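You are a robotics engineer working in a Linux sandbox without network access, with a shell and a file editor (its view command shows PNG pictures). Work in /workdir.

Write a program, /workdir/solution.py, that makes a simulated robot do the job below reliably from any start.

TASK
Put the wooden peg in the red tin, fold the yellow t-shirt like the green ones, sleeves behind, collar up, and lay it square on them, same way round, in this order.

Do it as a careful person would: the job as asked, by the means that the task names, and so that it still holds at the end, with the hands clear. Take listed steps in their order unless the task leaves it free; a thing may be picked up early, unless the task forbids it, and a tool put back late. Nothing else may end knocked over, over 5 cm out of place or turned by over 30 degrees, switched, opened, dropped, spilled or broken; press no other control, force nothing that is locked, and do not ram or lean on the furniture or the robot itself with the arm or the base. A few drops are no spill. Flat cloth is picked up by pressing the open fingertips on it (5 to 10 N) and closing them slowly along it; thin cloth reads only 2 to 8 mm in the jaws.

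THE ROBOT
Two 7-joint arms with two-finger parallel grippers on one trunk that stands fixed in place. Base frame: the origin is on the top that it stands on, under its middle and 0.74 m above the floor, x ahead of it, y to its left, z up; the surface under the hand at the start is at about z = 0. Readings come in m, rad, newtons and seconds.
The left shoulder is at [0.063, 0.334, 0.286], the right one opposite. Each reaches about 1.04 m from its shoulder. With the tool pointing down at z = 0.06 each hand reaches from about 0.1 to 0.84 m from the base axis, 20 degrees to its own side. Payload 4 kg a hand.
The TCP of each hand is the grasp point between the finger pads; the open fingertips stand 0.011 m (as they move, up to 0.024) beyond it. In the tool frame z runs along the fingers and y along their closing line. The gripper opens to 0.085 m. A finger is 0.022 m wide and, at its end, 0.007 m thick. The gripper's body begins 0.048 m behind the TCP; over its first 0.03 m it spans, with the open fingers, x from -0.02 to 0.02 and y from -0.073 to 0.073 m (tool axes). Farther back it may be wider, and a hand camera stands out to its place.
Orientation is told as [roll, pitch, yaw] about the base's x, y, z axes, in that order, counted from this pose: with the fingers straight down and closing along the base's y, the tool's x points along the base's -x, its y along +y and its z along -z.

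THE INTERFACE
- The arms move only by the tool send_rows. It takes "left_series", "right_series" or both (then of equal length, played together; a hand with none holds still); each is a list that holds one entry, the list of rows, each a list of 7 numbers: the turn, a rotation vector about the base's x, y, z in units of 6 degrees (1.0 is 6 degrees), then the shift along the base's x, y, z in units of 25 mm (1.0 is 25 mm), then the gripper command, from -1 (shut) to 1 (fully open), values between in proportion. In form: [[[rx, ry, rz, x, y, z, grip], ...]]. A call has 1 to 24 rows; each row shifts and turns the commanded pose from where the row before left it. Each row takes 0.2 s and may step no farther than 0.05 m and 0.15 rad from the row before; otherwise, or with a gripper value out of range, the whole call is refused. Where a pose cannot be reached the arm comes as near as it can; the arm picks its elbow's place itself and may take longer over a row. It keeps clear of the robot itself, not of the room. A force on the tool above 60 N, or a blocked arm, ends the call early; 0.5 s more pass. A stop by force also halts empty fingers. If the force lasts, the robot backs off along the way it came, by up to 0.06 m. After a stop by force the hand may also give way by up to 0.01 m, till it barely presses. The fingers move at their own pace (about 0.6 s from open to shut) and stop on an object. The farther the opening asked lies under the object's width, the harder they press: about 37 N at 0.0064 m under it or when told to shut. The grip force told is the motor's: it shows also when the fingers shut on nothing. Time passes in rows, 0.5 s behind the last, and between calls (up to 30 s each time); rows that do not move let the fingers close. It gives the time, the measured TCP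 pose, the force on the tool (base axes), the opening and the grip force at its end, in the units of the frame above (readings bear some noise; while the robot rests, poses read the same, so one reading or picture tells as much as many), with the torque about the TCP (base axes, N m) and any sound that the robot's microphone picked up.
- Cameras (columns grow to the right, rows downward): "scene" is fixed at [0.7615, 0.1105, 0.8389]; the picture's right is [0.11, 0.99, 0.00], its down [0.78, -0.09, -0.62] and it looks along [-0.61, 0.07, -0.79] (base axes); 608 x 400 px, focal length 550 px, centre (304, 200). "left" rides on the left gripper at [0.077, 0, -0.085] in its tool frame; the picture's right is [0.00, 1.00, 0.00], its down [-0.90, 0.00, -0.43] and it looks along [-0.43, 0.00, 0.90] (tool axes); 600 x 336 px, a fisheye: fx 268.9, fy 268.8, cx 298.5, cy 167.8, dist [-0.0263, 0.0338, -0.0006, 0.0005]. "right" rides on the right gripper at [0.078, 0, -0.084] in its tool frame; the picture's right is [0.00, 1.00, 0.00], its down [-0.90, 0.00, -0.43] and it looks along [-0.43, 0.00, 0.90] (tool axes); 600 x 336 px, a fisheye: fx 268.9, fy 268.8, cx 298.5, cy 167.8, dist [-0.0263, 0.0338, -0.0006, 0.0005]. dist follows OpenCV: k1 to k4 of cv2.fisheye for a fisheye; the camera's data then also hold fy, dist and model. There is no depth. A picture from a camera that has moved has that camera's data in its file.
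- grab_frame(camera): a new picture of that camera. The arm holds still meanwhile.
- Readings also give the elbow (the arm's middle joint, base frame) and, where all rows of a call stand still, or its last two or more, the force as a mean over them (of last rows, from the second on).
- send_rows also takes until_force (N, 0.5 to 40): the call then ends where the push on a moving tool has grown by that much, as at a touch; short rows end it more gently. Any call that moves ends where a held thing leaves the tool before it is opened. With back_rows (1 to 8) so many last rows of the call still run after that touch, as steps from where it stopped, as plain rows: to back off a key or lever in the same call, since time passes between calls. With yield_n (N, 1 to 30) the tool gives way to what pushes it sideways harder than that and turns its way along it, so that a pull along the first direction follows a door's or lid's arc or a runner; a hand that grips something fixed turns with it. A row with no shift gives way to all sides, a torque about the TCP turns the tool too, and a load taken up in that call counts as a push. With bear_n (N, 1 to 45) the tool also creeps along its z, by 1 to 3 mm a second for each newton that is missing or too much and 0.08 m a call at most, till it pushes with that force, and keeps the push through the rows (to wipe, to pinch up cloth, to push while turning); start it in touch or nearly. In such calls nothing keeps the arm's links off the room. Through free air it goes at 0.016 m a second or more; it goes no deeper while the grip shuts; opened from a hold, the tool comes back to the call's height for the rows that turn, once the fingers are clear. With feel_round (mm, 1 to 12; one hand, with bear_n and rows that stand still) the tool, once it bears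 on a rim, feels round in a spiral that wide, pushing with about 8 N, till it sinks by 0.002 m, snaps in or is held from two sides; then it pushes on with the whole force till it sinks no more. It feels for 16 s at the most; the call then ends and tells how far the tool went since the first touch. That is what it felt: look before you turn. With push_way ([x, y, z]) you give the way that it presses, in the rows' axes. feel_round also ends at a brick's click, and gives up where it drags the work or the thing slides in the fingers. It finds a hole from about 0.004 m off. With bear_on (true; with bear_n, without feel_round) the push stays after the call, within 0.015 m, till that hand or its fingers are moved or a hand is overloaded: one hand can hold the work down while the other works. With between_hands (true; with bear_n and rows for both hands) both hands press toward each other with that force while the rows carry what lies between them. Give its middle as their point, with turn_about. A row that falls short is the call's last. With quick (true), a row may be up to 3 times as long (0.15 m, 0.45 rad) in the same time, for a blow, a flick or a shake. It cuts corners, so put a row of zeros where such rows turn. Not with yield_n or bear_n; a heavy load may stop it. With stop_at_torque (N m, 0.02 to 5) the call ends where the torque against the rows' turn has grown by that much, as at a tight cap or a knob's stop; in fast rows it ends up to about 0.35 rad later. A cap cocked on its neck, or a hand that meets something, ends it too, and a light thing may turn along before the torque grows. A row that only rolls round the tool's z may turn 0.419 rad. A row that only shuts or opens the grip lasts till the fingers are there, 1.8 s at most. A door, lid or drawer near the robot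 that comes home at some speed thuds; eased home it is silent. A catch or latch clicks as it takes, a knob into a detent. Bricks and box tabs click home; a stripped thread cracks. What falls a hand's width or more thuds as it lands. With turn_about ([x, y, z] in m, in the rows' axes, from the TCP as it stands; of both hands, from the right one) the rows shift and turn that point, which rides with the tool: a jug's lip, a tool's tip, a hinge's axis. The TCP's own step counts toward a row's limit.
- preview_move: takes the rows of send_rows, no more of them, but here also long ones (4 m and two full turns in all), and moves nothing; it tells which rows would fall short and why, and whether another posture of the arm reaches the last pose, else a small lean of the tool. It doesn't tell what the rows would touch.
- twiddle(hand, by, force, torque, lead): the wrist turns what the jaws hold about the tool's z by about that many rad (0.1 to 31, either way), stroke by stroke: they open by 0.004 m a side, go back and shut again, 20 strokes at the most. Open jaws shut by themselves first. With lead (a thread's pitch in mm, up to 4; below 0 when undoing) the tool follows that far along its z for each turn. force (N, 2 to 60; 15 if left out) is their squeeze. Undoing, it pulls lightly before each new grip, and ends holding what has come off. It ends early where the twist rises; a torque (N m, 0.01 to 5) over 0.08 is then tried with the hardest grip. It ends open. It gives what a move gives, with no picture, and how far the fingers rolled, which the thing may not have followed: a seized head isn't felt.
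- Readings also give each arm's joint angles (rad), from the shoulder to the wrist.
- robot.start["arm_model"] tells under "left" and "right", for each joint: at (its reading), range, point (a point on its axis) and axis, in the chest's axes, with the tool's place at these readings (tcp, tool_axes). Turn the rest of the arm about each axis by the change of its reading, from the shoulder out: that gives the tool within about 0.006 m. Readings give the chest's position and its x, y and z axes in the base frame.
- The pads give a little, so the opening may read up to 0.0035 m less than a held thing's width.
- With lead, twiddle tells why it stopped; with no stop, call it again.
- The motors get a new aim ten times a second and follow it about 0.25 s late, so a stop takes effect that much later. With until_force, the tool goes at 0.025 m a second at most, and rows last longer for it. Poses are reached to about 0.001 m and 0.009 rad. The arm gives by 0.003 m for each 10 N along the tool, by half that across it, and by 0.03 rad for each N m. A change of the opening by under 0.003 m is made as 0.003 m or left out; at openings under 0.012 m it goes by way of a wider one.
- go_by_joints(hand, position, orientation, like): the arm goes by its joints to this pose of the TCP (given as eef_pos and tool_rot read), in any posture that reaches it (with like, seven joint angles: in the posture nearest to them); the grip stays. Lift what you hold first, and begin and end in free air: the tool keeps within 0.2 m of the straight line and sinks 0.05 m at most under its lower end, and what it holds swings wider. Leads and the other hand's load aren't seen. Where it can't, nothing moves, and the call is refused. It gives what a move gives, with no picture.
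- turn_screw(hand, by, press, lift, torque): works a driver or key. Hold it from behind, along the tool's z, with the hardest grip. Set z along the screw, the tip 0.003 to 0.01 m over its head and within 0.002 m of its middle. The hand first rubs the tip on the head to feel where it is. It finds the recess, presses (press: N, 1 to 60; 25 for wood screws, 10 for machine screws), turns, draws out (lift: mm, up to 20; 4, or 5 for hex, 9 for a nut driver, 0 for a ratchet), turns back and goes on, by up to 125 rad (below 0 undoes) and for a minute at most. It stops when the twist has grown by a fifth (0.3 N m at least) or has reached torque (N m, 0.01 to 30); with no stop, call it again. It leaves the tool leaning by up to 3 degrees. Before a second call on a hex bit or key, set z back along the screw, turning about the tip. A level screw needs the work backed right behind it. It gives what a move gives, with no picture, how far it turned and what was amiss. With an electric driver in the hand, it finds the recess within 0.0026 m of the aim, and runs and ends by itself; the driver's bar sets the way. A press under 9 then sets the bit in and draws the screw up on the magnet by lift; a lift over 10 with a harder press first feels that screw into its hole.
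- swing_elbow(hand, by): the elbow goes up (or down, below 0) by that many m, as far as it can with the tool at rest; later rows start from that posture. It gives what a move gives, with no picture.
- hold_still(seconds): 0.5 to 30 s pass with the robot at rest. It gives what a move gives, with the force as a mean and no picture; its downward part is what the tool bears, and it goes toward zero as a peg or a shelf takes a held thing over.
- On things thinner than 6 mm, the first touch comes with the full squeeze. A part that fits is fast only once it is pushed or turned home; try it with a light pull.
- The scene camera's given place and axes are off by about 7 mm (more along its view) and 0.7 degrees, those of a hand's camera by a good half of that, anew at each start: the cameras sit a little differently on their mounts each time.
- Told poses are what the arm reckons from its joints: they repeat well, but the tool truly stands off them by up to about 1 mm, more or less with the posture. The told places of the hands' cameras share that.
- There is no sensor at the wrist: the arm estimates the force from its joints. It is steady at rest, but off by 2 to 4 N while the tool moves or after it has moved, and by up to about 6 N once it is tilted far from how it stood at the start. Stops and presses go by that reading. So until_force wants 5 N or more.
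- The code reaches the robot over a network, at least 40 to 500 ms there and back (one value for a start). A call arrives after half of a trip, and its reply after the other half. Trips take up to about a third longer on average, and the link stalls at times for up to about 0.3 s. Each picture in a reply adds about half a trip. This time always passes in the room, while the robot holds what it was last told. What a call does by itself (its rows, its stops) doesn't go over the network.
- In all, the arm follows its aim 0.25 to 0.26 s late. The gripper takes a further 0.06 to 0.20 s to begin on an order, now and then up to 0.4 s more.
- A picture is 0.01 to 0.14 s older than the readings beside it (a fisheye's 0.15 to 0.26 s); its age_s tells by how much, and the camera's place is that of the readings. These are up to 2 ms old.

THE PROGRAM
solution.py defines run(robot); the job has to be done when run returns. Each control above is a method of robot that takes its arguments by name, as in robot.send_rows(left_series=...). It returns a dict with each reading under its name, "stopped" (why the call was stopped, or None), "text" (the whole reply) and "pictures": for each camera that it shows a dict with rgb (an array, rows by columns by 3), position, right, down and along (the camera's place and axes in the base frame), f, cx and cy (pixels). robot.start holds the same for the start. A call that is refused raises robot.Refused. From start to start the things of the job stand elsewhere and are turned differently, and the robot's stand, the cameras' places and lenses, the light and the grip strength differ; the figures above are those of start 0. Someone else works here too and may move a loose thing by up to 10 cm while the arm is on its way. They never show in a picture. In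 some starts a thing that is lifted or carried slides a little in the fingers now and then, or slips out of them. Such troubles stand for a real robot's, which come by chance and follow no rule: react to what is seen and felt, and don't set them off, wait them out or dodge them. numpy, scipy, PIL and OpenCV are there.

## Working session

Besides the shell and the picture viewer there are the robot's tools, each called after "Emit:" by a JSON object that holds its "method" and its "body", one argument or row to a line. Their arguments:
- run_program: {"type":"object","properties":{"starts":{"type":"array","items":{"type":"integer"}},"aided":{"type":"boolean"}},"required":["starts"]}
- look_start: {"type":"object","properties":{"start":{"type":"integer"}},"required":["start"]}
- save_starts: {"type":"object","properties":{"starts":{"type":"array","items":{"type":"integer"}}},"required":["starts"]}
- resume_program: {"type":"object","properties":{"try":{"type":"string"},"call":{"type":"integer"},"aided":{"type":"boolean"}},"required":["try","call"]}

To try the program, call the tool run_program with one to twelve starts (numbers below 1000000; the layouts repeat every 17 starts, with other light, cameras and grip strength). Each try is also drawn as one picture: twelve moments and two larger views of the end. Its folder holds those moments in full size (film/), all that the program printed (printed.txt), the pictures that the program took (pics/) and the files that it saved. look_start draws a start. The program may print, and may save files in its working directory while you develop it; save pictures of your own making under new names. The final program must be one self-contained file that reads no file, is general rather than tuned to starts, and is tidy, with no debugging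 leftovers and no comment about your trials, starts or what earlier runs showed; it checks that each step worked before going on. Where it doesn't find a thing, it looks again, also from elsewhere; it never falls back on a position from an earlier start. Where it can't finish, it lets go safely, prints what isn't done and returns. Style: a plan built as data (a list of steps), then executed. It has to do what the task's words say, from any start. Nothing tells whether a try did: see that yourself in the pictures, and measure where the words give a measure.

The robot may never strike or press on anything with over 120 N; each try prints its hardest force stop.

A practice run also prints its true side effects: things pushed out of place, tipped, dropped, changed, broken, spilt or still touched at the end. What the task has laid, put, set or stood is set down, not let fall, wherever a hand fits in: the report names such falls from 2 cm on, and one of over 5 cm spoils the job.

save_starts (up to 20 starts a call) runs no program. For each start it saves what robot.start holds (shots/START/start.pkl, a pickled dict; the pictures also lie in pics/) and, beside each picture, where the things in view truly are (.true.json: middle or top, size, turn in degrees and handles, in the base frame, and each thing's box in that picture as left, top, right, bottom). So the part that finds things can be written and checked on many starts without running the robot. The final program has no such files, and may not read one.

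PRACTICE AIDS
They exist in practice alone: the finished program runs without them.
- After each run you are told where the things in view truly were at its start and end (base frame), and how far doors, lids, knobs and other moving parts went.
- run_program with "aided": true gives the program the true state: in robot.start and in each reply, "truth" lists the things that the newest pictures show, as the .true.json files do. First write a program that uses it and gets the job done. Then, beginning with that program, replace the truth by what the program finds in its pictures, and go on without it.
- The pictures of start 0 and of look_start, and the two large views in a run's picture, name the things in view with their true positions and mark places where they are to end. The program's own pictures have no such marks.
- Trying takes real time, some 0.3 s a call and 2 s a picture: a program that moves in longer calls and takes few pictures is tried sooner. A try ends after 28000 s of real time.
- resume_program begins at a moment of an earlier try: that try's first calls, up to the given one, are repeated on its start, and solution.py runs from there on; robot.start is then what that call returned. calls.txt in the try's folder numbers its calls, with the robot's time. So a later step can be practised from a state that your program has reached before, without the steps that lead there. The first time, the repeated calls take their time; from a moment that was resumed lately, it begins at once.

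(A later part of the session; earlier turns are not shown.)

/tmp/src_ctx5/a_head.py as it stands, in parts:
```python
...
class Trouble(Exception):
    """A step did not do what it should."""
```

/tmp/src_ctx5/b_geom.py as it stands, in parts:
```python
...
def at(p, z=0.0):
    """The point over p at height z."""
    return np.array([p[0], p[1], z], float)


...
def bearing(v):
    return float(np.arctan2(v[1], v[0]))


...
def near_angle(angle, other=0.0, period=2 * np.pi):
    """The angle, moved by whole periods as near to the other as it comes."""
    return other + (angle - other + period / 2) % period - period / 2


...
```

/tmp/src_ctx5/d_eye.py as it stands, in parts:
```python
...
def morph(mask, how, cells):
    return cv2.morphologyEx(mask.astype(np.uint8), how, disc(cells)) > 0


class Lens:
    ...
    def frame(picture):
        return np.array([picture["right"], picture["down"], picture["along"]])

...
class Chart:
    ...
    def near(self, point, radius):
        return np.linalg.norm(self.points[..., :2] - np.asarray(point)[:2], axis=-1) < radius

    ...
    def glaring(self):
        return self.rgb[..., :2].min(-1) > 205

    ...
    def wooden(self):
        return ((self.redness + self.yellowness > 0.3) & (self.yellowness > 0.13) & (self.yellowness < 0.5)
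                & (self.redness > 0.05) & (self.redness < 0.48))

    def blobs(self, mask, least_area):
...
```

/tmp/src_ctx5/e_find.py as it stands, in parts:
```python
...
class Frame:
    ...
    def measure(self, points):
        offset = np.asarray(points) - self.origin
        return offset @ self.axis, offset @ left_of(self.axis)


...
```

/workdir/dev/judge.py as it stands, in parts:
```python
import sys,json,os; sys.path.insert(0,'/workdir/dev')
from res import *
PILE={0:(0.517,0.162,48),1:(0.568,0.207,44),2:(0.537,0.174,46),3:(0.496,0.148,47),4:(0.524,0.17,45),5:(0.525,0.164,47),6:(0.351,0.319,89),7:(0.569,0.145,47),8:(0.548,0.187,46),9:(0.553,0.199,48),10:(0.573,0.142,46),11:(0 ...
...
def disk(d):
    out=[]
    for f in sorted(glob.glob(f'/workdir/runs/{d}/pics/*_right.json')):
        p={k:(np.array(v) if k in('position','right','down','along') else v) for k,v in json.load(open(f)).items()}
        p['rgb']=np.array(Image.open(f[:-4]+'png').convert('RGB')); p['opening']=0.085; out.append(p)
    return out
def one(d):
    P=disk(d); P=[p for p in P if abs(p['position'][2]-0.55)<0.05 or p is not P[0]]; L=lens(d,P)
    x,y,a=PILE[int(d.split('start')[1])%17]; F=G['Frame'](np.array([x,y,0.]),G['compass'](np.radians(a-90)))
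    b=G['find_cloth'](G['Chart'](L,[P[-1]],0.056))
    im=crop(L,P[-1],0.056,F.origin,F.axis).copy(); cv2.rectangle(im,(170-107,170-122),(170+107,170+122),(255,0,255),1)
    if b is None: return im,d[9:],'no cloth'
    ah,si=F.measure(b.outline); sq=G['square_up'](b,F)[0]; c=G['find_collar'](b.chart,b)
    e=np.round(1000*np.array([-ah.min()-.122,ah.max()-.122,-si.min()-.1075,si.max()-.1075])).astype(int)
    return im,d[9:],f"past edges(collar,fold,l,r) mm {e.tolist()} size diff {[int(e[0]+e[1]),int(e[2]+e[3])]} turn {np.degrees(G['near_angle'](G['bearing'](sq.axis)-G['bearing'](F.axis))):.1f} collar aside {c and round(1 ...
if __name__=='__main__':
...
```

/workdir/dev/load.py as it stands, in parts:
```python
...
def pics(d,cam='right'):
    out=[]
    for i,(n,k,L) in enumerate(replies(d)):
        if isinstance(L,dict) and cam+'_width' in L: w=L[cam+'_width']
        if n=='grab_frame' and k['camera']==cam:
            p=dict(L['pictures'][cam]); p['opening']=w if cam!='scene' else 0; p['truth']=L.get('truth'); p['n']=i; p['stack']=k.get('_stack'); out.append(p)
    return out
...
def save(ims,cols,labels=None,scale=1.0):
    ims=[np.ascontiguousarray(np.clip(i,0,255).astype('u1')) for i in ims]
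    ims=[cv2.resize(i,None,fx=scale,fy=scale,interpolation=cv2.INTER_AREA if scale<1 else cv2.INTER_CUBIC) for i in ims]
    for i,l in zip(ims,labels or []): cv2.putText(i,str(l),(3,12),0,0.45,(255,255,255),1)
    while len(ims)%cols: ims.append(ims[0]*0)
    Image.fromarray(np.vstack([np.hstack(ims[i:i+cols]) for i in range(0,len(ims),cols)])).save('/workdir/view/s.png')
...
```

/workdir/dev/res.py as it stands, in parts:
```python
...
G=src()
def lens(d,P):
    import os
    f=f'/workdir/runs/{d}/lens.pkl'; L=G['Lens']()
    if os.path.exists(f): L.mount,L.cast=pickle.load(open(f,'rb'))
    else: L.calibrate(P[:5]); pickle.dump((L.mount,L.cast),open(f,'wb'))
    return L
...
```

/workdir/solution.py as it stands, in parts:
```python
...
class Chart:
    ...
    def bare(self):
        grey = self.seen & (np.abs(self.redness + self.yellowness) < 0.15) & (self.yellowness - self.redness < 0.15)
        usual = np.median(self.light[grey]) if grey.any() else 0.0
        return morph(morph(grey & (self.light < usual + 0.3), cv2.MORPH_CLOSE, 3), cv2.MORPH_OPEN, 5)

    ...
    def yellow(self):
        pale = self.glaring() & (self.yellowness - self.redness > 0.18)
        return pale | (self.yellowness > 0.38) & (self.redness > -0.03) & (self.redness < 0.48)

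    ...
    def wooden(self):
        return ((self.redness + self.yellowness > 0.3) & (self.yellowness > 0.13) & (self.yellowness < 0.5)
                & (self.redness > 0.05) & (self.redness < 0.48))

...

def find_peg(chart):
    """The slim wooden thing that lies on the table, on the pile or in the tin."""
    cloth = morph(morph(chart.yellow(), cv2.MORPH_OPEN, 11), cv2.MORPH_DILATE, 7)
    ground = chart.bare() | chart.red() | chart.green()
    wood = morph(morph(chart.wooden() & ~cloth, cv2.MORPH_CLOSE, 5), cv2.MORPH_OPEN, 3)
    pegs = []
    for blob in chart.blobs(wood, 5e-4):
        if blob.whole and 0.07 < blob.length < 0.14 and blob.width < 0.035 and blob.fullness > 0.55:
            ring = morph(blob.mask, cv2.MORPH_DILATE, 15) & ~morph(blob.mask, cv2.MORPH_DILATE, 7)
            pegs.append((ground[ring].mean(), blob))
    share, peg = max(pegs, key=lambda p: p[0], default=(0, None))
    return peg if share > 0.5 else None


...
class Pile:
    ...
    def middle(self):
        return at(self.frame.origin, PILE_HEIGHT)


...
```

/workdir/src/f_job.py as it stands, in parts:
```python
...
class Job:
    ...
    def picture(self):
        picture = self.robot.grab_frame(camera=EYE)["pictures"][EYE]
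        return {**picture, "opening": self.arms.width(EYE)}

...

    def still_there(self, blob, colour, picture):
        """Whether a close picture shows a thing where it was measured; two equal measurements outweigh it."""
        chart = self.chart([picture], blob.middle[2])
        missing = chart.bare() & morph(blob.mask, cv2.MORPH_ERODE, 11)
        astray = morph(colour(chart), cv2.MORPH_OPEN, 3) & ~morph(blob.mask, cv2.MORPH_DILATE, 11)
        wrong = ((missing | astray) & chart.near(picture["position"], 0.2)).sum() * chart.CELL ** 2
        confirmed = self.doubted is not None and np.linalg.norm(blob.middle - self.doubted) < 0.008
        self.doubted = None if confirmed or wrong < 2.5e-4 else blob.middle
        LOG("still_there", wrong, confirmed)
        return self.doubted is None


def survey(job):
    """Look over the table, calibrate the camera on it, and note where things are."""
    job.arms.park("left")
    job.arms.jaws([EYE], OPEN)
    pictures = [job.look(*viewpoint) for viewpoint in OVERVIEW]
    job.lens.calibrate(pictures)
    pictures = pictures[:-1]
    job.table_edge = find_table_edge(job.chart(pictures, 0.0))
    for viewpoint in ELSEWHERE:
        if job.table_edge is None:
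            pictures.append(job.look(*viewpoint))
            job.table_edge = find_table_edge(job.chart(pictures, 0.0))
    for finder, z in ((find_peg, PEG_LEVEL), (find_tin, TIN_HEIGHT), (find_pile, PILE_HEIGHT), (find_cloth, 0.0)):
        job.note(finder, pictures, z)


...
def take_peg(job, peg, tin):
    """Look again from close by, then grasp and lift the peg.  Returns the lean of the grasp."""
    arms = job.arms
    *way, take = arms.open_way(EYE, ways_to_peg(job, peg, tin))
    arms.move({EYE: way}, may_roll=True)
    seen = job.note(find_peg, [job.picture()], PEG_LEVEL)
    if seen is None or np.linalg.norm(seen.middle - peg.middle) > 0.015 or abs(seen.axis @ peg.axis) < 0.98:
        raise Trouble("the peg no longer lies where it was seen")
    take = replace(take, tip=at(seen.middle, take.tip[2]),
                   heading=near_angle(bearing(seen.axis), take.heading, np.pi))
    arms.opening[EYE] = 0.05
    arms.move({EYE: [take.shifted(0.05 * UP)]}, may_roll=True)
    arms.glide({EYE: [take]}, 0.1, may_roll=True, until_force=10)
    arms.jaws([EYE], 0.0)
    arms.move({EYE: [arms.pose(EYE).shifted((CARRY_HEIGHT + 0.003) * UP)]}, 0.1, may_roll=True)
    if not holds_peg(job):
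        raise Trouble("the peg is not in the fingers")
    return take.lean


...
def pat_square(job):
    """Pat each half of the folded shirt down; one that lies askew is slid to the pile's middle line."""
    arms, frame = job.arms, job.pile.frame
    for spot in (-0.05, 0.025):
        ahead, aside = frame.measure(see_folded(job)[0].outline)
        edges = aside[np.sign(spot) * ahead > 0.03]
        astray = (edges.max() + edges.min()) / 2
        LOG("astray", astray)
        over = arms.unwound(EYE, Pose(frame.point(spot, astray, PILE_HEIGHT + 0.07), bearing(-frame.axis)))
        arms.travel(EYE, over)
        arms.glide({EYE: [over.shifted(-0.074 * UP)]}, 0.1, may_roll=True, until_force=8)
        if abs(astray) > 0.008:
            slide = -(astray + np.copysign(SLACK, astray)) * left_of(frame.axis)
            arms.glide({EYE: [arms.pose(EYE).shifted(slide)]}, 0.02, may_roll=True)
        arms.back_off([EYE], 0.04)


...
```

Emit:
{"method": "run_program", "body": {
  "starts": [70018,70019,70020,70021,70022,70023,70024,70025,70026,70027,70028,70029]
}}

```text
start 70018: the program ran to its end; ended at 371 s after 132 calls; force stops 0; side effects: none; picture: runs/022_start70018/film.png
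truly, at the start (base frame, m): wooden peg middle [0.248, 0.255, 0.008], turned -51.0 degrees; tin top [0.405, 0.381, 0.004], turned 39.0 degrees; yellow gardening t-shirt middle [0.19, -0.06, 0.011], its own corners (two of the hem, then the upper outer ends) [[0.443, 0.017, 0.004], [0.124, 0.158, 0.002], [0.102, 0.026, 0.001], [0.213, -0.227, 0.019]], the middle of its top edge [0.053, -0.164, 0.002], 62% lying open; folded green t-shirt middle [0.534, 0.173, 0.031], turned 45.0 degrees; red tin middle [0.405, 0.381, 0.02], turned 39.0 degrees; folded green t-shirt middle [0.534, 0.169, 0.01], turned 43.0 degrees; leaflet middle [0.609, 0.65, 0.133], turned 45.0 degrees; case roof middle [0.707, 0.439, 0.045], turned 45.0 degrees
truly, at the end (base frame, m): wooden peg middle [0.407, 0.384, 0.012], turned -51.0 degrees; tin top [0.403, 0.379, 0.004], turned 39.0 degrees; yellow gardening t-shirt middle [0.534, 0.167, 0.054], its own corners (two of the hem, then the upper outer ends) [[0.438, 0.211, 0.057], [0.491, 0.279, 0.048], [0.479, 0.192, 0.06], [0.514, 0.218, 0.046]], the middle of its top edge [0.454, 0.256, 0.043], 27% lying open; folded green t-shirt middle [0.534, 0.173, 0.031], turned 45.0 degrees; folded green t-shirt middle [0.534, 0.169, 0.01], turned 43.0 degrees; red tin middle [0.403, 0.379, 0.02], turned 39.0 degrees
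Done: the peg is in the tin and the t-shirt lies folded on the pile.

start 70019: the program ran to its end; ended at 307 s after 131 calls; force stops 0; side effects: none; picture: runs/022_start70019/film.png
truly, at the start (base frame, m): wooden peg middle [0.166, 0.266, 0.008], turned 91.0 degrees; tin top [0.34, 0.381, 0.004], turned 38.0 degrees; yellow gardening t-shirt middle [0.198, -0.066, 0.011], its own corners (two of the hem, then the upper outer ends) [[0.457, -0.012, 0.004], [0.152, 0.157, 0.002], [0.118, 0.027, 0.001], [0.206, -0.235, 0.019]], the middle of its top edge [0.052, -0.158, 0.002], 62% lying open; folded green t-shirt middle [0.519, 0.151, 0.031], turned 46.0 degrees; folded green t-shirt middle [0.519, 0.146, 0.01], turned 43.0 degrees; red tin middle [0.34, 0.381, 0.02], turned 38.0 degrees; leaflet middle [0.609, 0.65, 0.133], turned 45.0 degrees
truly, at the end (base frame, m): wooden peg middle [0.338, 0.387, 0.012], turned 128.0 degrees; tin top [0.34, 0.381, 0.004], turned 38.0 degrees; yellow gardening t-shirt middle [0.524, 0.142, 0.054], its own corners (two of the hem, then the upper outer ends) [[0.411, 0.189, 0.046], [0.479, 0.268, 0.05], [0.48, 0.156, 0.062], [0.503, 0.176, 0.048]], the middle of its top edge [0.44, 0.227, 0.045], 27% lying open; folded green t-shirt middle [0.519, 0.151, 0.031], turned 46.0 degrees; folded green t-shirt middle [0.519, 0.146, 0.01], turned 43.0 degrees
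Done: the peg is in the tin and the t-shirt lies folded on the pile.

start 70020: the program ran to its end; ended at 322 s after 132 calls; force stops 0; side effects: none; picture: runs/022_start70020/film.png
truly, at the start (base frame, m): wooden peg middle [0.26, 0.233, 0.008], turned 117.0 degrees; tin top [0.351, 0.301, 0.004], turned 14.0 degrees; yellow gardening t-shirt middle [0.216, -0.11, 0.011], its own corners (two of the hem, then the upper outer ends) [[0.476, -0.059, 0.004], [0.173, 0.114, 0.002], [0.137, -0.015, 0.001], [0.221, -0.279, 0.019]], the middle of its top edge [0.069, -0.199, 0.002], 62% lying open; red tin middle [0.351, 0.301, 0.02], turned 14.0 degrees; folded green t-shirt middle [0.529, 0.109, 0.031], turned 46.0 degrees; folded green t-shirt middle [0.529, 0.104, 0.01], turned 44.0 degrees
truly, at the end (base frame, m): wooden peg middle [0.35, 0.301, 0.012], turned 104.0 degrees; tin top [0.351, 0.301, 0.004], turned 14.0 degrees; yellow gardening t-shirt middle [0.533, 0.101, 0.054], its own corners (two of the hem, then the upper outer ends) [[0.42, 0.137, 0.053], [0.497, 0.218, 0.05], [0.485, 0.112, 0.06], [0.521, 0.152, 0.046]], the middle of its top edge [0.453, 0.193, 0.043], 27% lying open; folded green t-shirt middle [0.529, 0.109, 0.031], turned 46.0 degrees; folded green t-shirt middle [0.529, 0.104, 0.01], turned 44.0 degrees; red tin middle [0.351, 0.301, 0.02], turned 14.0 degrees
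Done: the peg is in the tin and the t-shirt lies folded on the pile.

start 70021: the program ran to its end; ended at 346 s after 149 calls; force stops 0; side effects: none; picture: runs/022_start70021/film.png
truly, at the start (base frame, m): wooden peg middle [0.163, 0.245, 0.008], turned -58.0 degrees; tin top [0.411, 0.342, 0.004], turned 47.0 degrees; yellow gardening t-shirt middle [0.217, -0.1, 0.011], its own corners (two of the hem, then the upper outer ends) [[0.479, -0.133, 0.004], [0.246, 0.126, 0.002], [0.171, 0.015, 0.001], [0.17, -0.262, 0.019]], the middle of its top edge [0.049, -0.139, 0.002], 62% lying open; red tin middle [0.411, 0.342, 0.02], turned 47.0 degrees; leaflet middle [0.644, 0.615, 0.133], turned 45.0 degrees; case roof middle [0.742, 0.403, 0.045], turned 45.0 degrees; folded green t-shirt middle [0.564, 0.137, 0.031], turned 50.0 degrees; folded green t-shirt middle [0.559, 0.133, 0.01], turned 47.0 degrees; pothos cutting middle [0.817, 0.273, 0.052], turned 45.0 degrees
truly, at the end (base frame, m): wooden peg middle [0.414, 0.347, 0.012], turned -42.0 degrees; tin top [0.411, 0.342, 0.004], turned 47.0 degrees; yellow gardening t-shirt middle [0.57, 0.128, 0.054], its own corners (two of the hem, then the upper outer ends) [[0.457, 0.16, 0.047], [0.514, 0.232, 0.047], [0.518, 0.157, 0.054], [0.544, 0.159, 0.046]], the middle of its top edge [0.476, 0.208, 0.043], 28% lying open; folded green t-shirt middle [0.564, 0.137, 0.031], turned 50.0 degrees; folded green t-shirt middle [0.559, 0.133, 0.01], turned 47.0 degrees; red tin middle [0.411, 0.342, 0.02], turned 47.0 degrees
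Trying to put the peg in the tin: a move ended early: stopped in row 10 (right hand): the held thing left the tool; the commanded pose is now the measured one.
Done: the peg is in the tin and the t-shirt lies folded on the pile.

start 70022: the program ran to its end; ended at 207 s after 118 calls; force stops 0; side effects: none; picture: runs/022_start70022/film.png
truly, at the start (base frame, m): wooden peg middle [0.278, 0.133, 0.008], turned 107.0 degrees; tin top [0.286, 0.332, 0.004], turned 43.0 degrees; yellow gardening t-shirt middle [0.243, -0.131, 0.011], its own corners (two of the hem, then the upper outer ends) [[0.503, -0.087, 0.004], [0.205, 0.093, 0.002], [0.166, -0.035, 0.001], [0.244, -0.3, 0.019]], the middle of its top edge [0.093, -0.217, 0.002], 62% lying open; case roof middle [0.707, 0.368, 0.045], turned 45.0 degrees; leaflet middle [0.609, 0.579, 0.133], turned 45.0 degrees; folded green t-shirt middle [0.545, 0.113, 0.031], turned 48.0 degrees; red tin middle [0.286, 0.332, 0.02], turned 43.0 degrees; folded green t-shirt middle [0.543, 0.108, 0.01], turned 45.0 degrees; pothos cutting middle [0.781, 0.237, 0.052], turned 45.0 degrees; mint cutting middle [0.859, 0.315, 0.056], turned 45.0 degrees
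truly, at the end (base frame, m): wooden peg middle [0.278, 0.133, 0.008], turned 107.0 degrees; tin top [0.286, 0.332, 0.004], turned 43.0 degrees; yellow gardening t-shirt middle [0.243, -0.131, 0.011], its own corners (two of the hem, then the upper outer ends) [[0.503, -0.087, 0.004], [0.205, 0.093, 0.002], [0.166, -0.035, 0.001], [0.244, -0.3, 0.019]], the middle of its top edge [0.093, -0.217, 0.002], 62% lying open; red tin middle [0.286, 0.332, 0.02], turned 43.0 degrees; folded green t-shirt middle [0.545, 0.113, 0.031], turned 48.0 degrees; folded green t-shirt middle [0.543, 0.108, 0.01], turned 45.0 degrees
Trying to put the peg in the tin: the peg no longer lies where it was seen.
Trying to put the peg in the tin: the peg no longer lies where it was seen.
Trying to put the peg in the tin: the peg no longer lies where it was seen.
Trying to put the peg in the tin: the peg no longer lies where it was seen.
Trying to put the peg in the tin: the peg no longer lies where it was seen.
Trying to put the peg in the tin: the peg no longer lies where it was seen.
Trying to put the peg in the tin: the peg no longer lies where it was seen.
Trying to put the peg in the tin: the peg no longer lies where it was seen.
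Not done: put the peg in the tin; lay the t-shirt out with one side behind; fold its other side behind; fold it in half and lay it on the pile; leave it flat and square on the pile.

start 70023: the program ran to its end; ended at 356 s after 129 calls; force stops 0; side effects: none; picture: runs/022_start70023/film.png
truly, at the start (base frame, m): wooden peg middle [0.297, 0.252, 0.008], turned -31.0 degrees; tin top [0.368, 0.364, 0.004], turned 47.0 degrees; yellow gardening t-shirt middle [0.229, -0.096, 0.011], its own corners (two of the hem, then the upper outer ends) [[0.492, -0.067, 0.004], [0.204, 0.131, 0.002], [0.158, 0.005, 0.001], [0.221, -0.265, 0.019]], the middle of its top edge [0.075, -0.173, 0.002], 62% lying open; leaflet middle [0.609, 0.65, 0.133], turned 45.0 degrees; folded green t-shirt middle [0.518, 0.162, 0.031], turned 48.0 degrees; folded green t-shirt middle [0.515, 0.157, 0.01], turned 45.0 degrees; red tin middle [0.368, 0.364, 0.02], turned 47.0 degrees; case roof middle [0.707, 0.438, 0.045], turned 45.0 degrees
truly, at the end (base frame, m): wooden peg middle [0.366, 0.365, 0.012], turned -42.0 degrees; tin top [0.366, 0.362, 0.004], turned 47.0 degrees; yellow gardening t-shirt middle [0.523, 0.152, 0.054], its own corners (two of the hem, then the upper outer ends) [[0.414, 0.199, 0.048], [0.482, 0.275, 0.046], [0.471, 0.173, 0.056], [0.5, 0.181, 0.047]], the middle of its top edge [0.437, 0.233, 0.045], 27% lying open; folded green t-shirt middle [0.518, 0.162, 0.031], turned 48.0 degrees; folded green t-shirt middle [0.515, 0.157, 0.01], turned 45.0 degrees; red tin middle [0.366, 0.362, 0.02], turned 47.0 degrees
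Done: the peg is in the tin and the t-shirt lies folded on the pile.

start 70024: the program ran to its end; ended at 334 s after 144 calls; force stops 0; side effects: none; picture: runs/022_start70024/film.png
truly, at the start (base frame, m): wooden peg middle [0.298, 0.262, 0.008], turned 156.0 degrees; tin top [0.361, 0.405, 0.004], turned 57.0 degrees; yellow gardening t-shirt middle [0.228, -0.094, 0.011], its own corners (two of the hem, then the upper outer ends) [[0.491, -0.066, 0.004], [0.204, 0.133, 0.002], [0.157, 0.007, 0.001], [0.219, -0.262, 0.019]], the middle of its top edge [0.074, -0.17, 0.002], 62% lying open; red tin middle [0.361, 0.405, 0.02], turned 57.0 degrees; folded green t-shirt middle [0.568, 0.207, 0.031], turned 44.0 degrees; folded green t-shirt middle [0.569, 0.204, 0.01], turned 41.0 degrees; leaflet middle [0.609, 0.65, 0.133], turned 45.0 degrees; case roof middle [0.707, 0.439, 0.045], turned 45.0 degrees
truly, at the end (base frame, m): wooden peg middle [0.361, 0.412, 0.012], turned 146.0 degrees; tin top [0.359, 0.403, 0.004], turned 58.0 degrees; yellow gardening t-shirt middle [0.581, 0.202, 0.054], its own corners (two of the hem, then the upper outer ends) [[0.493, 0.258, 0.052], [0.542, 0.305, 0.05], [0.519, 0.236, 0.055], [0.565, 0.232, 0.049]], the middle of its top edge [0.5, 0.294, 0.043], 28% lying open; folded green t-shirt middle [0.568, 0.207, 0.031], turned 44.0 degrees; folded green t-shirt middle [0.569, 0.204, 0.01], turned 41.0 degrees; pothos cutting middle [0.781, 0.308, 0.052], turned 45.0 degrees; case roof middle [0.707, 0.439, 0.045], turned 45.0 degrees; red tin middle [0.359, 0.403, 0.02], turned 58.0 degrees
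Trying to put the peg in the tin: the peg no longer lies where it was seen.
Done: the peg is in the tin and the t-shirt lies folded on the pile.

start 70025: the program ran to its end; ended at 320 s after 132 calls; force stops 0; side effects: none; picture: runs/022_start70025/film.png
truly, at the start (base frame, m): wooden peg middle [0.279, 0.239, 0.008], turned 105.0 degrees; tin top [0.363, 0.405, 0.004], turned 50.0 degrees; yellow gardening t-shirt middle [0.204, -0.094, 0.011], its own corners (two of the hem, then the upper outer ends) [[0.468, -0.081, 0.004], [0.192, 0.133, 0.002], [0.138, 0.01, 0.001], [0.185, -0.262, 0.019]], the middle of its top edge [0.045, -0.163, 0.002], 62% lying open; red tin middle [0.363, 0.405, 0.02], turned 50.0 degrees; folded green t-shirt middle [0.537, 0.174, 0.031], turned 46.0 degrees; folded green t-shirt middle [0.536, 0.169, 0.01], turned 44.0 degrees; leaflet middle [0.609, 0.65, 0.133], turned 45.0 degrees
truly, at the end (base frame, m): wooden peg middle [0.365, 0.409, 0.012], turned 141.0 degrees; tin top [0.359, 0.401, 0.004], turned 50.0 degrees; yellow gardening t-shirt middle [0.549, 0.17, 0.054], its own corners (two of the hem, then the upper outer ends) [[0.448, 0.218, 0.049], [0.509, 0.278, 0.05], [0.477, 0.194, 0.059], [0.544, 0.212, 0.048]], the middle of its top edge [0.456, 0.256, 0.043], 29% lying open; folded green t-shirt middle [0.537, 0.174, 0.031], turned 46.0 degrees; folded green t-shirt middle [0.536, 0.169, 0.01], turned 44.0 degrees
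Done: the peg is in the tin and the t-shirt lies folded on the pile.

start 70026: the program ran to its end; ended at 344 s after 133 calls; force stops 0; side effects: none; picture: runs/022_start70026/film.png
truly, at the start (base frame, m): wooden peg middle [0.239, 0.291, 0.008], turned -147.0 degrees; tin top [0.329, 0.404, 0.004], turned 41.0 degrees; yellow gardening t-shirt middle [0.221, -0.095, 0.011], its own corners (two of the hem, then the upper outer ends) [[0.483, -0.058, 0.004], [0.19, 0.131, 0.002], [0.147, 0.004, 0.001], [0.218, -0.264, 0.019]], the middle of its top edge [0.07, -0.177, 0.002], 62% lying open; leaflet middle [0.609, 0.65, 0.133], turned 45.0 degrees; folded green t-shirt middle [0.496, 0.148, 0.031], turned 47.0 degrees; folded green t-shirt middle [0.495, 0.143, 0.01], turned 44.0 degrees; red tin middle [0.329, 0.404, 0.02], turned 41.0 degrees; case roof middle [0.707, 0.439, 0.045], turned 45.0 degrees
truly, at the end (base frame, m): wooden peg middle [0.331, 0.408, 0.012], turned -49.0 degrees; tin top [0.327, 0.402, 0.004], turned 41.0 degrees; yellow gardening t-shirt middle [0.499, 0.141, 0.054], its own corners (two of the hem, then the upper outer ends) [[0.39, 0.176, 0.046], [0.469, 0.239, 0.059], [0.44, 0.167, 0.052], [0.471, 0.183, 0.047]], the middle of its top edge [0.424, 0.233, 0.043], 28% lying open; folded green t-shirt middle [0.496, 0.148, 0.031], turned 47.0 degrees; folded green t-shirt middle [0.495, 0.143, 0.01], turned 44.0 degrees
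Done: the peg is in the tin and the t-shirt lies folded on the pile.

start 70027: the program ran to its end; ended at 320 s after 132 calls; force stops 0; side effects: none; picture: runs/022_start70027/film.png
truly, at the start (base frame, m): wooden peg middle [0.222, 0.266, 0.008], turned 131.0 degrees; tin top [0.354, 0.384, 0.004], turned 64.0 degrees; yellow gardening t-shirt middle [0.188, -0.077, 0.011], its own corners (two of the hem, then the upper outer ends) [[0.448, -0.026, 0.004], [0.145, 0.147, 0.002], [0.109, 0.018, 0.001], [0.194, -0.245, 0.019]], the middle of its top edge [0.041, -0.166, 0.002], 62% lying open; red tin middle [0.354, 0.384, 0.02], turned 64.0 degrees; leaflet middle [0.609, 0.65, 0.133], turned 45.0 degrees; folded green t-shirt middle [0.524, 0.17, 0.031], turned 45.0 degrees; folded green t-shirt middle [0.524, 0.166, 0.01], turned 42.0 degrees; case roof middle [0.707, 0.438, 0.045], turned 45.0 degrees; pothos cutting middle [0.781, 0.308, 0.052], turned 45.0 degrees
truly, at the end (base frame, m): wooden peg middle [0.357, 0.39, 0.012], turned 153.0 degrees; tin top [0.354, 0.384, 0.004], turned 64.0 degrees; yellow gardening t-shirt middle [0.527, 0.164, 0.054], its own corners (two of the hem, then the upper outer ends) [[0.414, 0.208, 0.046], [0.491, 0.26, 0.057], [0.467, 0.189, 0.059], [0.501, 0.205, 0.047]], the middle of its top edge [0.437, 0.248, 0.043], 28% lying open; folded green t-shirt middle [0.524, 0.17, 0.031], turned 45.0 degrees; folded green t-shirt middle [0.524, 0.166, 0.01], turned 42.0 degrees; red tin middle [0.354, 0.384, 0.02], turned 64.0 degrees
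Done: the peg is in the tin and the t-shirt lies folded on the pile.

start 70028: the program ran to its end; ended at 360 s after 132 calls; force stops 0; side effects: none; picture: runs/022_start70028/film.png
truly, at the start (base frame, m): wooden peg middle [0.308, 0.214, 0.008], turned 62.0 degrees; tin top [0.392, 0.355, 0.004], turned 37.0 degrees; yellow gardening t-shirt middle [0.236, -0.095, 0.011], its own corners (two of the hem, then the upper outer ends) [[0.496, -0.046, 0.004], [0.194, 0.129, 0.002], [0.158, 0.0, 0.001], [0.241, -0.264, 0.019]], the middle of its top edge [0.089, -0.184, 0.002], 62% lying open; leaflet middle [0.609, 0.65, 0.133], turned 45.0 degrees; case roof middle [0.707, 0.438, 0.045], turned 45.0 degrees; red tin middle [0.392, 0.355, 0.02], turned 37.0 degrees; folded green t-shirt middle [0.526, 0.164, 0.031], turned 47.0 degrees; mint cutting middle [0.859, 0.385, 0.056], turned 45.0 degrees; folded green t-shirt middle [0.524, 0.159, 0.01], turned 44.0 degrees; cuttings case base middle [0.898, 0.615, 0.075], turned 45.0 degrees
truly, at the end (base frame, m): wooden peg middle [0.394, 0.36, 0.012], turned 127.0 degrees; tin top [0.392, 0.355, 0.004], turned 37.0 degrees; yellow gardening t-shirt middle [0.527, 0.16, 0.054], its own corners (two of the hem, then the upper outer ends) [[0.415, 0.201, 0.049], [0.47, 0.262, 0.048], [0.462, 0.2, 0.049], [0.511, 0.203, 0.049]], the middle of its top edge [0.439, 0.242, 0.046], 28% lying open; folded green t-shirt middle [0.526, 0.164, 0.031], turned 47.0 degrees; folded green t-shirt middle [0.524, 0.159, 0.01], turned 44.0 degrees; red tin middle [0.392, 0.355, 0.02], turned 37.0 degrees
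Done: the peg is in the tin and the t-shirt lies folded on the pile.

start 70029: the program ran to its end; ended at 322 s after 129 calls; force stops 0; side effects: none; picture: runs/022_start70029/film.png
truly, at the start (base frame, m): wooden peg middle [0.161, 0.187, 0.008], turned -120.0 degrees; tin top [0.005, 0.218, 0.004], turned 87.0 degrees; yellow gardening t-shirt middle [0.311, -0.14, 0.011], its own corners (two of the hem, then the upper outer ends) [[0.476, 0.067, 0.004], [0.133, 0.002, 0.002], [0.19, -0.12, 0.001], [0.426, -0.264, 0.019]], the middle of its top edge [0.258, -0.304, 0.002], 62% lying open; pothos cutting middle [0.435, 0.57, 0.052], turned 90.0 degrees; mint cutting middle [0.435, 0.68, 0.056], turned 90.0 degrees; folded green t-shirt middle [0.351, 0.319, 0.031], turned 89.0 degrees; folded green t-shirt middle [0.353, 0.317, 0.01], turned 87.0 degrees; case roof middle [0.29, 0.61, 0.045], turned 90.0 degrees
truly, at the end (base frame, m): wooden peg middle [0.001, 0.222, 0.012], turned -4.0 degrees; tin top [0.005, 0.219, 0.004], turned 87.0 degrees; yellow gardening t-shirt middle [0.357, 0.317, 0.054], its own corners (two of the hem, then the upper outer ends) [[0.248, 0.281, 0.048], [0.256, 0.355, 0.059], [0.303, 0.287, 0.056], [0.308, 0.34, 0.047]], the middle of its top edge [0.237, 0.322, 0.044], 27% lying open; folded green t-shirt middle [0.351, 0.319, 0.031], turned 89.0 degrees; folded green t-shirt middle [0.353, 0.317, 0.01], turned 87.0 degrees
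Done: the peg is in the tin and the t-shirt lies folded on the pile.
```

```bash
cd /workdir; cp solution.py /tmp/solution_022.py; echo '{"15":[0.564,0.137,50],"16":[0.545,0.113,48]}' > dev/piles.json; python3 - <<'E'
import sys; sys.path.insert(0,'/workdir/dev')
from judge import *
d='022_start70022'; P=disk(d)[1:]; L=lens(d,P); print(L.mount,L.cast)
for i,p in enumerate(P[:14]):
    b=G['find_peg'](G['Chart'](L,[p],0.012)); print(i,np.round(p['position'],3),b and (b.middle.round(3),round(np.degrees(G['bearing'](b.axis))),round(b.length,3),round(b.width,3)))
p=[p for p in P if p['position'][2]<0.25][0]; c=G['Chart'](L,[p],0.012)
cut=lambda a:cv2.resize(a[214:314,366:466],None,fx=3.36,fy=3.36,interpolation=cv2.INTER_NEAREST)
m=np.stack([c.wooden(),c.yellow(),c.bare()],-1).astype('u1')*255
save([np.hstack([p['rgb'],cut(c.rgb.astype('u1')),cut(m)])],1)
E
```

```text
[ 0.00211767  0.00077548 -0.00668476 -0.00642215  0.00172756 -0.01410242] [-0.01927471 -0.01182365]
0 [ 0.251 -0.078  0.55 ] (array([0.277, 0.135, 0.012]), 107, np.float64(0.108), np.float64(0.025))
1 [ 0.249 -0.078  0.55 ] (array([0.278, 0.136, 0.012]), 107, np.float64(0.106), np.float64(0.026))
2 [0.48  0.181 0.529] (array([0.279, 0.139, 0.012]), 107, np.float64(0.104), np.float64(0.026))
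3 [0.221 0.221 0.5  ] (array([0.278, 0.137, 0.012]), 107, np.float64(0.104), np.float64(0.023))
4 [0.302 0.121 0.32 ] (array([0.28 , 0.136, 0.012]), 107, np.float64(0.106), np.float64(0.02))
5 [0.285 0.333 0.34 ] (array([0.281, 0.14 , 0.012]), 107, np.float64(0.104), np.float64(0.021))
6 [0.278 0.137 0.339] (array([0.279, 0.137, 0.012]), 107, np.float64(0.103), np.float64(0.021))
7 [0.257 0.212 0.181] None
8 [0.288 0.336 0.34 ] (array([0.281, 0.14 , 0.012]), 106, np.float64(0.105), np.float64(0.021))
9 [0.279 0.138 0.34 ] (array([0.28 , 0.137, 0.012]), 106, np.float64(0.104), np.float64(0.021))
10 [0.259 0.213 0.181] None
11 [0.288 0.336 0.34 ] (array([0.281, 0.141, 0.012]), 106, np.float64(0.103), np.float64(0.021))
12 [0.28  0.137 0.34 ] (array([0.279, 0.137, 0.012]), 108, np.float64(0.104), np.float64(0.021))
13 [0.257 0.213 0.181] None
```

View /workdir/view/s.png

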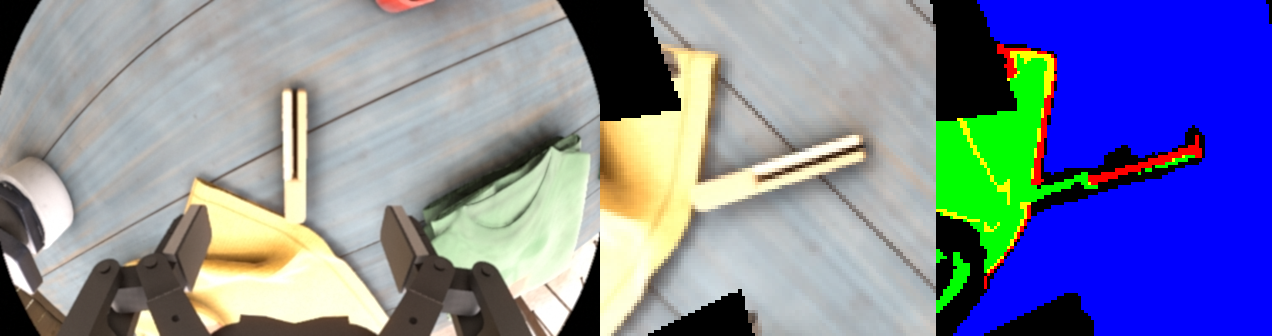

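```bash
cd /workdir; cat > dev/expo.py <<'E'
import sys; sys.path.insert(0,'/workdir/dev')
from judge import *
def one(d):
    P=[p for p in disk(d)[1:]]; L=G['Lens'](); out=[]
    for p in (P[0],P[6],P[7]):
        c=G['Chart'](L,[p],0); m=c.seen&c.near(p['position'],0.25)&(np.abs(c.redness+c.yellowness)<0.25)
        out.append(int(np.median(c.rgb[m][:,1])))
    return d[9:],out
if __name__=='__main__':
    from multiprocessing import Pool
    ds=sorted(x.split('/')[-1] for a in sys.argv[1:] for x in glob.glob(f'/workdir/runs/{a}*'))
    R=sorted(Pool(2).map(one,ds),key=lambda r:r[1][2]); print(len(R),R[:5],R[len(R)//2],R[-8:])
E
python3 dev/expo.py 009 010 013 014 019 020 022; python3 dev/judge.py 022 2>&1 | cut -c1-130
```

```text
84 [('75', [87, 108, 102]), ('83', [107, 130, 111]), ('100', [116, 106, 111]), ('70026', [106, 107, 112]), ('70021', [96, 122, 114])] ('65', [94, 102, 137]) [('70025', [108, 115, 157]), ('67', [93, 118, 158]), ('150', [117, 106, 160]), ('98', [139, 137, 163]), ('70023', [119, 157, 164]), ('5101', [109, 108, 166]), ('70024', [105, 119, 167]), ('70022', [102, 146, 179])]
70018 past edges(collar,fold,l,r) mm [3, -5, 4, -1] size diff [-2, 3] turn -0.2 collar aside 1 full 0.89 mount 0.011
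70019 past edges(collar,fold,l,r) mm [4, 2, 2, -2] size diff [6, 0] turn -0.6 collar aside 0 full 0.90 mount 0.005
70020 past edges(collar,fold,l,r) mm [1, 2, 4, -6] size diff [3, -2] turn 0.4 collar aside 3 full 0.89 mount 0.012
70021 past edges(collar,fold,l,r) mm [-1, 3, 5, 3] size diff [2, 8] turn 0.7 collar aside -1 full 0.89 mount 0.009
70022 no cloth
70023 past edges(collar,fold,l,r) mm [-2, 2, 2, 0] size diff [0, 2] turn -1.8 collar aside -4 full 0.88 mount 0.004
70024 past edges(collar,fold,l,r) mm [-5, 7, -6, 16] size diff [2, 10] turn -2.8 collar aside 14 full 0.89 mount 0.005
70025 past edges(collar,fold,l,r) mm [2, 8, -8, 13] size diff [10, 5] turn -2.6 collar aside 6 full 0.90 mount 0.006
70026 past edges(collar,fold,l,r) mm [1, 1, 7, 6] size diff [2, 13] turn 0.1 collar aside 12 full 0.87 mount 0.009
70027 past edges(collar,fold,l,r) mm [7, -3, 4, 0] size diff [4, 4] turn 1.4 collar aside -5 full 0.89 mount 0.006
70028 past edges(collar,fold,l,r) mm [10, -4, 4, 6] size diff [6, 10] turn -0.8 collar aside -2 full 0.86 mount 0.008
70029 past edges(collar,fold,l,r) mm [2, -4, 2, -2] size diff [-2, 0] turn -1.1 collar aside 1 full 0.89 mount 0.008
```

View /workdir/view/s.png

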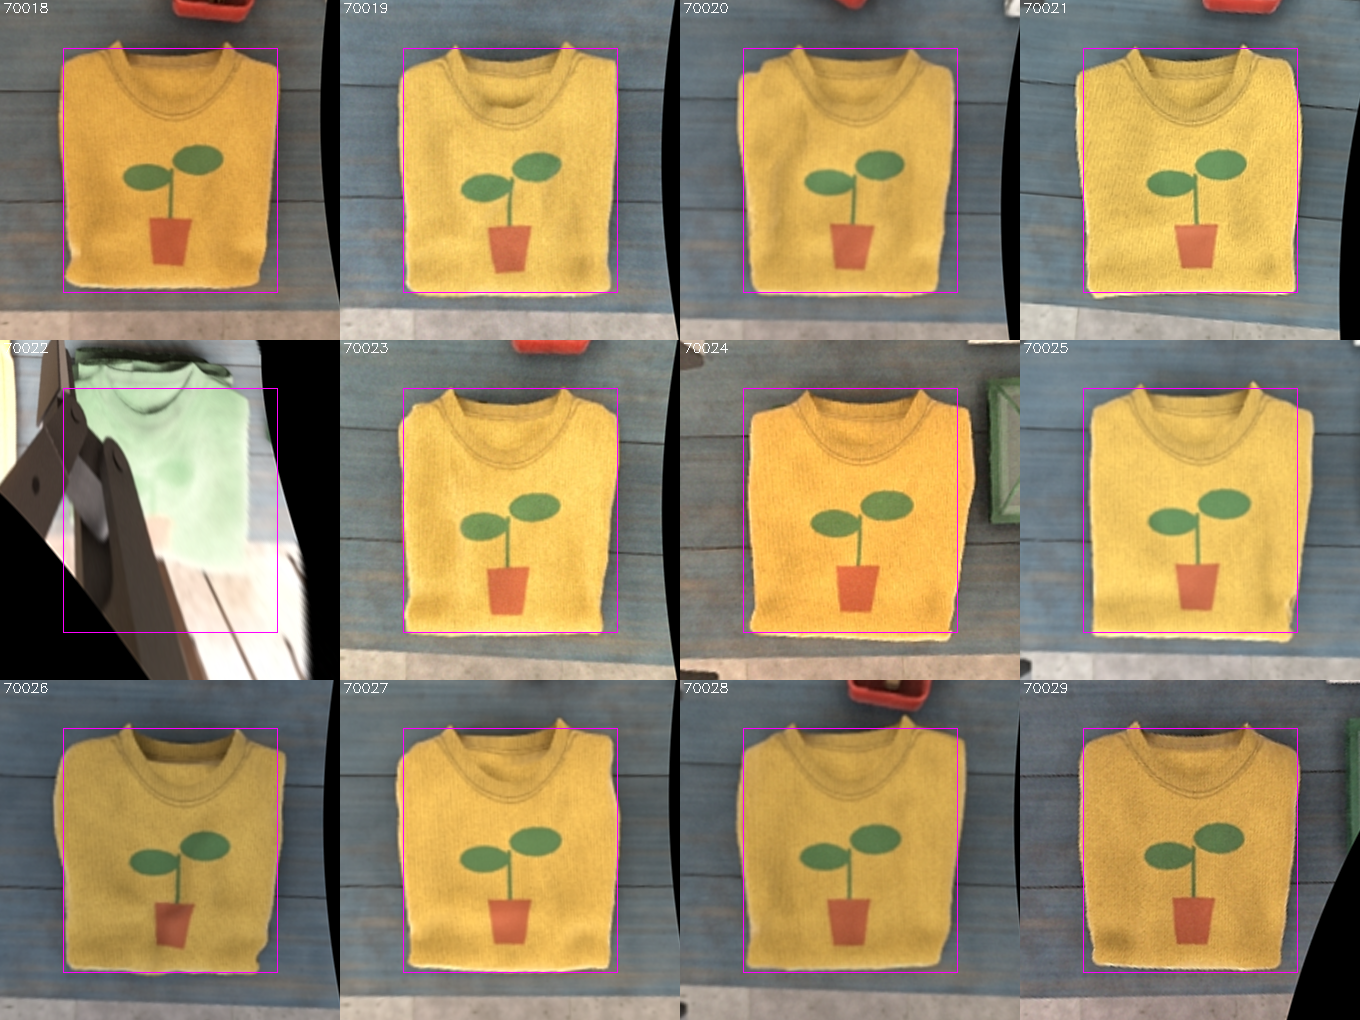

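```bash
cd /workdir; cat > dev/pilechk.py <<'E'
import sys; sys.path.insert(0,'/workdir/dev')
from judge import *
def one(d):
    P=disk(d); L=lens(d,None); x,y,a=PILE[int(d.split('start')[1])%17]; F=G['Frame'](np.array([x,y,0.]),G['compass'](np.radians(a-90))); out=[]
    for p in P:
        if abs(p['position'][2]-0.45)<0.01 and np.hypot(p['position'][0]-x,p['position'][1]-y)<0.06:
            c=G['Chart'](L,[p],0.04); q=G['find_pile'](c)
            if q: out.append((*np.round(1000*np.array(F.measure(q.frame.origin))).astype(int).tolist(),round(np.degrees(G['near_angle'](G['bearing'](q.frame.axis)-G['bearing'](F.axis))),1),round(q.width*1000)))
            else:
                b=G['find_cloth'](G['Chart'](L,[p],0.06))
                if b:
                    ah,si=F.measure(b.outline); out.append([int(round(500*(si[m].max()+si[m].min()))) for m in (ah<-.03,ah>.03)])
    return d[9:],out
if __name__=='__main__':
    from multiprocessing import Pool
    ds=sorted(x.split('/')[-1] for a in sys.argv[1:] for x in glob.glob(f'/workdir/runs/{a}*'))
    for r in Pool(2).map(one,ds): print(r[0],str(r[1]).replace('np.float64','').replace(' ',''))
E
python3 dev/pilechk.py 020 022
```

```text
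5100 [(-3,3,(0.3),201),(-3,2,(0.4),202),[-3,-1],[-3,-1]]
5101 [(-1,3,(-0.2),200),(0,3,(-0.7),202),[14,8],[14,8]]
5102 [(-5,0,(0.5),201),(-4,0,(0.7),202),[-5,-2],[-5,-2]]
5103 [(-2,3,(0.2),201),(-2,2,(0.3),202),[0,1],[1,1]]
5104 [(0,0,(-0.1),203),(-2,0,(0.3),204),[-4,-1],[-4,-1]]
5105 [(0,1,(0.2),199),(0,2,(0.1),199),[10,8],[10,8]]
5106 [(-3,0,(0.1),201),(-3,-1,(0.2),202),[-11,-6],[-11,-8]]
5107 [(-2,-1,(-0.1),201),(-2,-1,(-0.2),201),[-3,-5],[-2,-5]]
5108 [(-2,3,(0.4),200),(-2,3,(0.8),201),[11,5],[10,4]]
5109 [(-4,3,(-0.4),201),(-3,3,(0.2),202),[6,3],[5,3]]
5110 [(0,3,(-0.1),201),(0,2,(0.0),202),[9,4],[7,4]]
5111 [(-3,0,(0.3),201),(-2,0,(-0.1),201),[-3,-4],[0,0]]
70018 [(-5,1,(0.2),200),(-4,1,(0.5),201),[-1,-3],[-1,-3],[-1,-3],[-2,-3]]
70019 [(-2,1,(-0.1),202),(-1,1,(-0.1),203),[-2,-2],[-2,-2],[-2,-3],[-2,-2]]
70020 [(-1,-1,(0.6),201),(-1,-2,(0.3),202),[-12,-6],[-12,-6],[-5,-4],[-5,-5]]
70021 [(-1,3,(-0.1),200),(-1,3,(0.2),201),[0,1],[0,1],[-1,1],[-1,1]]
70022 []
70023 [(-2,-1,(-0.4),201),(-2,-1,(0.4),203),[0,-4],[0,-4],[0,-4],[-1,-5]]
70024 [(0,3,(-0.2),201),(-2,3,(-0.4),201),[11,6],[10,7],[11,6],[11,7]]
70025 [(-1,4,(-0.3),202),(-1,4,(0.2),203),[12,7],[12,7],[12,7],[11,7]]
70026 [(-3,0,(0.2),203),(-1,-1,(-0.4),203),[-1,-2],[-1,-2],[-1,-2],[-1,-1]]
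70027 [(-4,3,(-0.1),200),(-3,2,(-0.3),201),[-3,-1],[-3,-1],[-3,-1],[-2,-1]]
70028 [(-3,2,(-0.7),201),(-4,2,(0.0),203),[2,-1],[2,-2],[1,-1],[1,-1]]
70029 [(-3,1,(0.5),202),(-5,1,(0.2),203),[-1,-4],[-1,-4],[-1,-3],[-1,-3]]
```

```bash
cd /workdir; python3 - <<'E'
p='src/f_job.py'; s=open(p).read()
s=s.replace("if abs(astray) > 0.008:","if abs(astray) > 0.005:")
a=s.index("    def still_there(self"); b=s.index("def survey(job):")
s=s[:a]+'''    def trusts(self, blob, confirmed):
        """Whether to go by a measurement: a close look has confirmed it, or it came out the same twice."""
        repeated = self.doubted is not None and np.linalg.norm(blob.middle - self.doubted) < 0.008
        self.doubted = None if confirmed or repeated else blob.middle
        LOG("trusts", confirmed, repeated)
        return self.doubted is None

    def still_there(self, blob, colour, picture):
        """Whether a thing lies where it was measured, judged by its colour in a close picture."""
        chart = self.chart([picture], blob.middle[2])
        missing = chart.bare() & morph(blob.mask, cv2.MORPH_ERODE, 11)
        astray = morph(colour(chart), cv2.MORPH_OPEN, 3) & ~morph(blob.mask, cv2.MORPH_DILATE, 11)
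        wrong = ((missing | astray) & chart.near(picture["position"], 0.2)).sum() * chart.CELL ** 2
        return self.trusts(blob, wrong < 2.5e-4)


'''+s[b:]
s=s.replace('''    if seen is None or np.linalg.norm(seen.middle - peg.middle) > 0.015 or abs(seen.axis @ peg.axis) < 0.98:
        raise Trouble("the peg no longer lies where it was seen")
    take = replace(take, tip=at(seen.middle, take.tip[2]),
                   heading=near_angle(bearing(seen.axis), take.heading, np.pi))
''','''    same = seen is not None and np.linalg.norm(seen.middle - peg.middle) < 0.015 and abs(seen.axis @ peg.axis) > 0.98
    if not job.trusts(peg, same):
        job.last_seen.setdefault(find_peg, peg.middle)
        raise Trouble("a close look did not show the peg where it was seen")
    if same:
        take = replace(take, tip=at(seen.middle, take.tip[2]),
                       heading=near_angle(bearing(seen.axis), take.heading, np.pi))
''')
s=s.replace("        job.last_seen.setdefault(find_peg, peg.middle)\n","")
open(p,'w').write(s)
p='src/d_eye.py'; s=open(p).read()
s=s.replace('''        return ((self.redness + self.yellowness > 0.3) & (self.yellowness > 0.13) & (self.yellowness < 0.5)
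                & (self.redness > 0.05) & (self.redness < 0.48))
''','''        pale = self.glaring() & ~morph(self.glaring(), cv2.MORPH_OPEN, 13)
        return pale | ((self.redness + self.yellowness > 0.3) & (self.yellowness > 0.13) & (self.yellowness < 0.5)
                       & (self.redness > 0.05) & (self.redness < 0.48))
''')
open(p,'w').write(s)
E
cat > dev/bright.py <<'E'
import sys; sys.path.insert(0,'/workdir/dev')
from judge import *
C=G['Chart']; new=C.wooden
def old(s): return (s.redness+s.yellowness>0.3)&(s.yellowness>0.13)&(s.yellowness<0.5)&(s.redness>0.05)&(s.redness<0.48)
def gain(p,g): return dict(p,rgb=np.clip(p['rgb']*g,0,255).astype('u1'))
def one(d):
    P=pics(d); L=lens(d,P); out=[]
    for p in P:
        st=p['stack']; T=[t for t in p['truth'] or [] if 'peg' in t['name']]
        kind='close' if st[1]=='take_peg' else 'over' if st[2]=='survey' else 'above' if st[2]=='locate' and abs(p['position'][2]-0.34)<0.02 else None
        if not kind or not T: continue
        t=np.array(T[0]['centre'])
        if kind=='above' and np.linalg.norm((p['position']-t)[:2])>0.05 or kind=='over' and p is not P[3]: continue
        if kind=='above' and t[2]>0.01: kind='intin'
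        for g in (1.0,1.25,1.5):
            c=C(L,[gain(p,g)],0.012)
            for nm,f in(('old',old),('new',new)):
                C.wooden=f; b=G['find_peg'](c)
                out.append((kind,g,nm,-1 if b is None else float(np.linalg.norm((b.middle-t)[:2])),d,p['n']))
    return out
if __name__=='__main__':
    from multiprocessing import Pool
    ds=sorted(x.split('/')[-1] for a in sys.argv[1:] for x in glob.glob(f'/workdir/runs/{a}*'))
    R=sum(Pool(2).map(one,ds),[]); pickle.dump(R,open('/tmp/bright.pkl','wb'))
    for kind in('over','above','close','intin'):
        for g in(1.0,1.25,1.5):
            s=''
            for nm in('old','new'):
                e=np.array([r[3] for r in R if r[:3]==(kind,g,nm)]); s+=f' | {nm} miss {(e<0).sum()}/{len(e)} off>12mm {(e>0.012).sum()} med {1000*np.median(e[e>=0]):.1f}'
            print(kind,g,s)
E
timeout 570 python3 dev/bright.py 013 014 019 2>&1 | tail -14
```

```text
over 1.0  | old miss 0/36 off>12mm 0 med 2.0 | new miss 0/36 off>12mm 0 med 2.0
over 1.25  | old miss 0/36 off>12mm 0 med 2.0 | new miss 0/36 off>12mm 0 med 2.0
over 1.5  | old miss 1/36 off>12mm 2 med 2.2 | new miss 0/36 off>12mm 0 med 2.0
above 1.0  | old miss 0/40 off>12mm 0 med 1.9 | new miss 0/40 off>12mm 0 med 1.9
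above 1.25  | old miss 2/40 off>12mm 0 med 2.0 | new miss 0/40 off>12mm 0 med 1.9
above 1.5  | old miss 7/40 off>12mm 6 med 2.1 | new miss 2/40 off>12mm 0 med 1.8
close 1.0  | old miss 0/46 off>12mm 0 med 1.9 | new miss 0/46 off>12mm 0 med 1.8
close 1.25  | old miss 12/46 off>12mm 4 med 2.2 | new miss 1/46 off>12mm 0 med 1.8
close 1.5  | old miss 28/46 off>12mm 1 med 3.0 | new miss 14/46 off>12mm 1 med 1.7
intin 1.0  | old miss 0/70 off>12mm 0 med 1.6 | new miss 0/70 off>12mm 0 med 1.6
intin 1.25  | old miss 0/70 off>12mm 0 med 1.6 | new miss 0/70 off>12mm 0 med 1.6
intin 1.5  | old miss 1/70 off>12mm 7 med 1.9 | new miss 0/70 off>12mm 1 med 1.6
```

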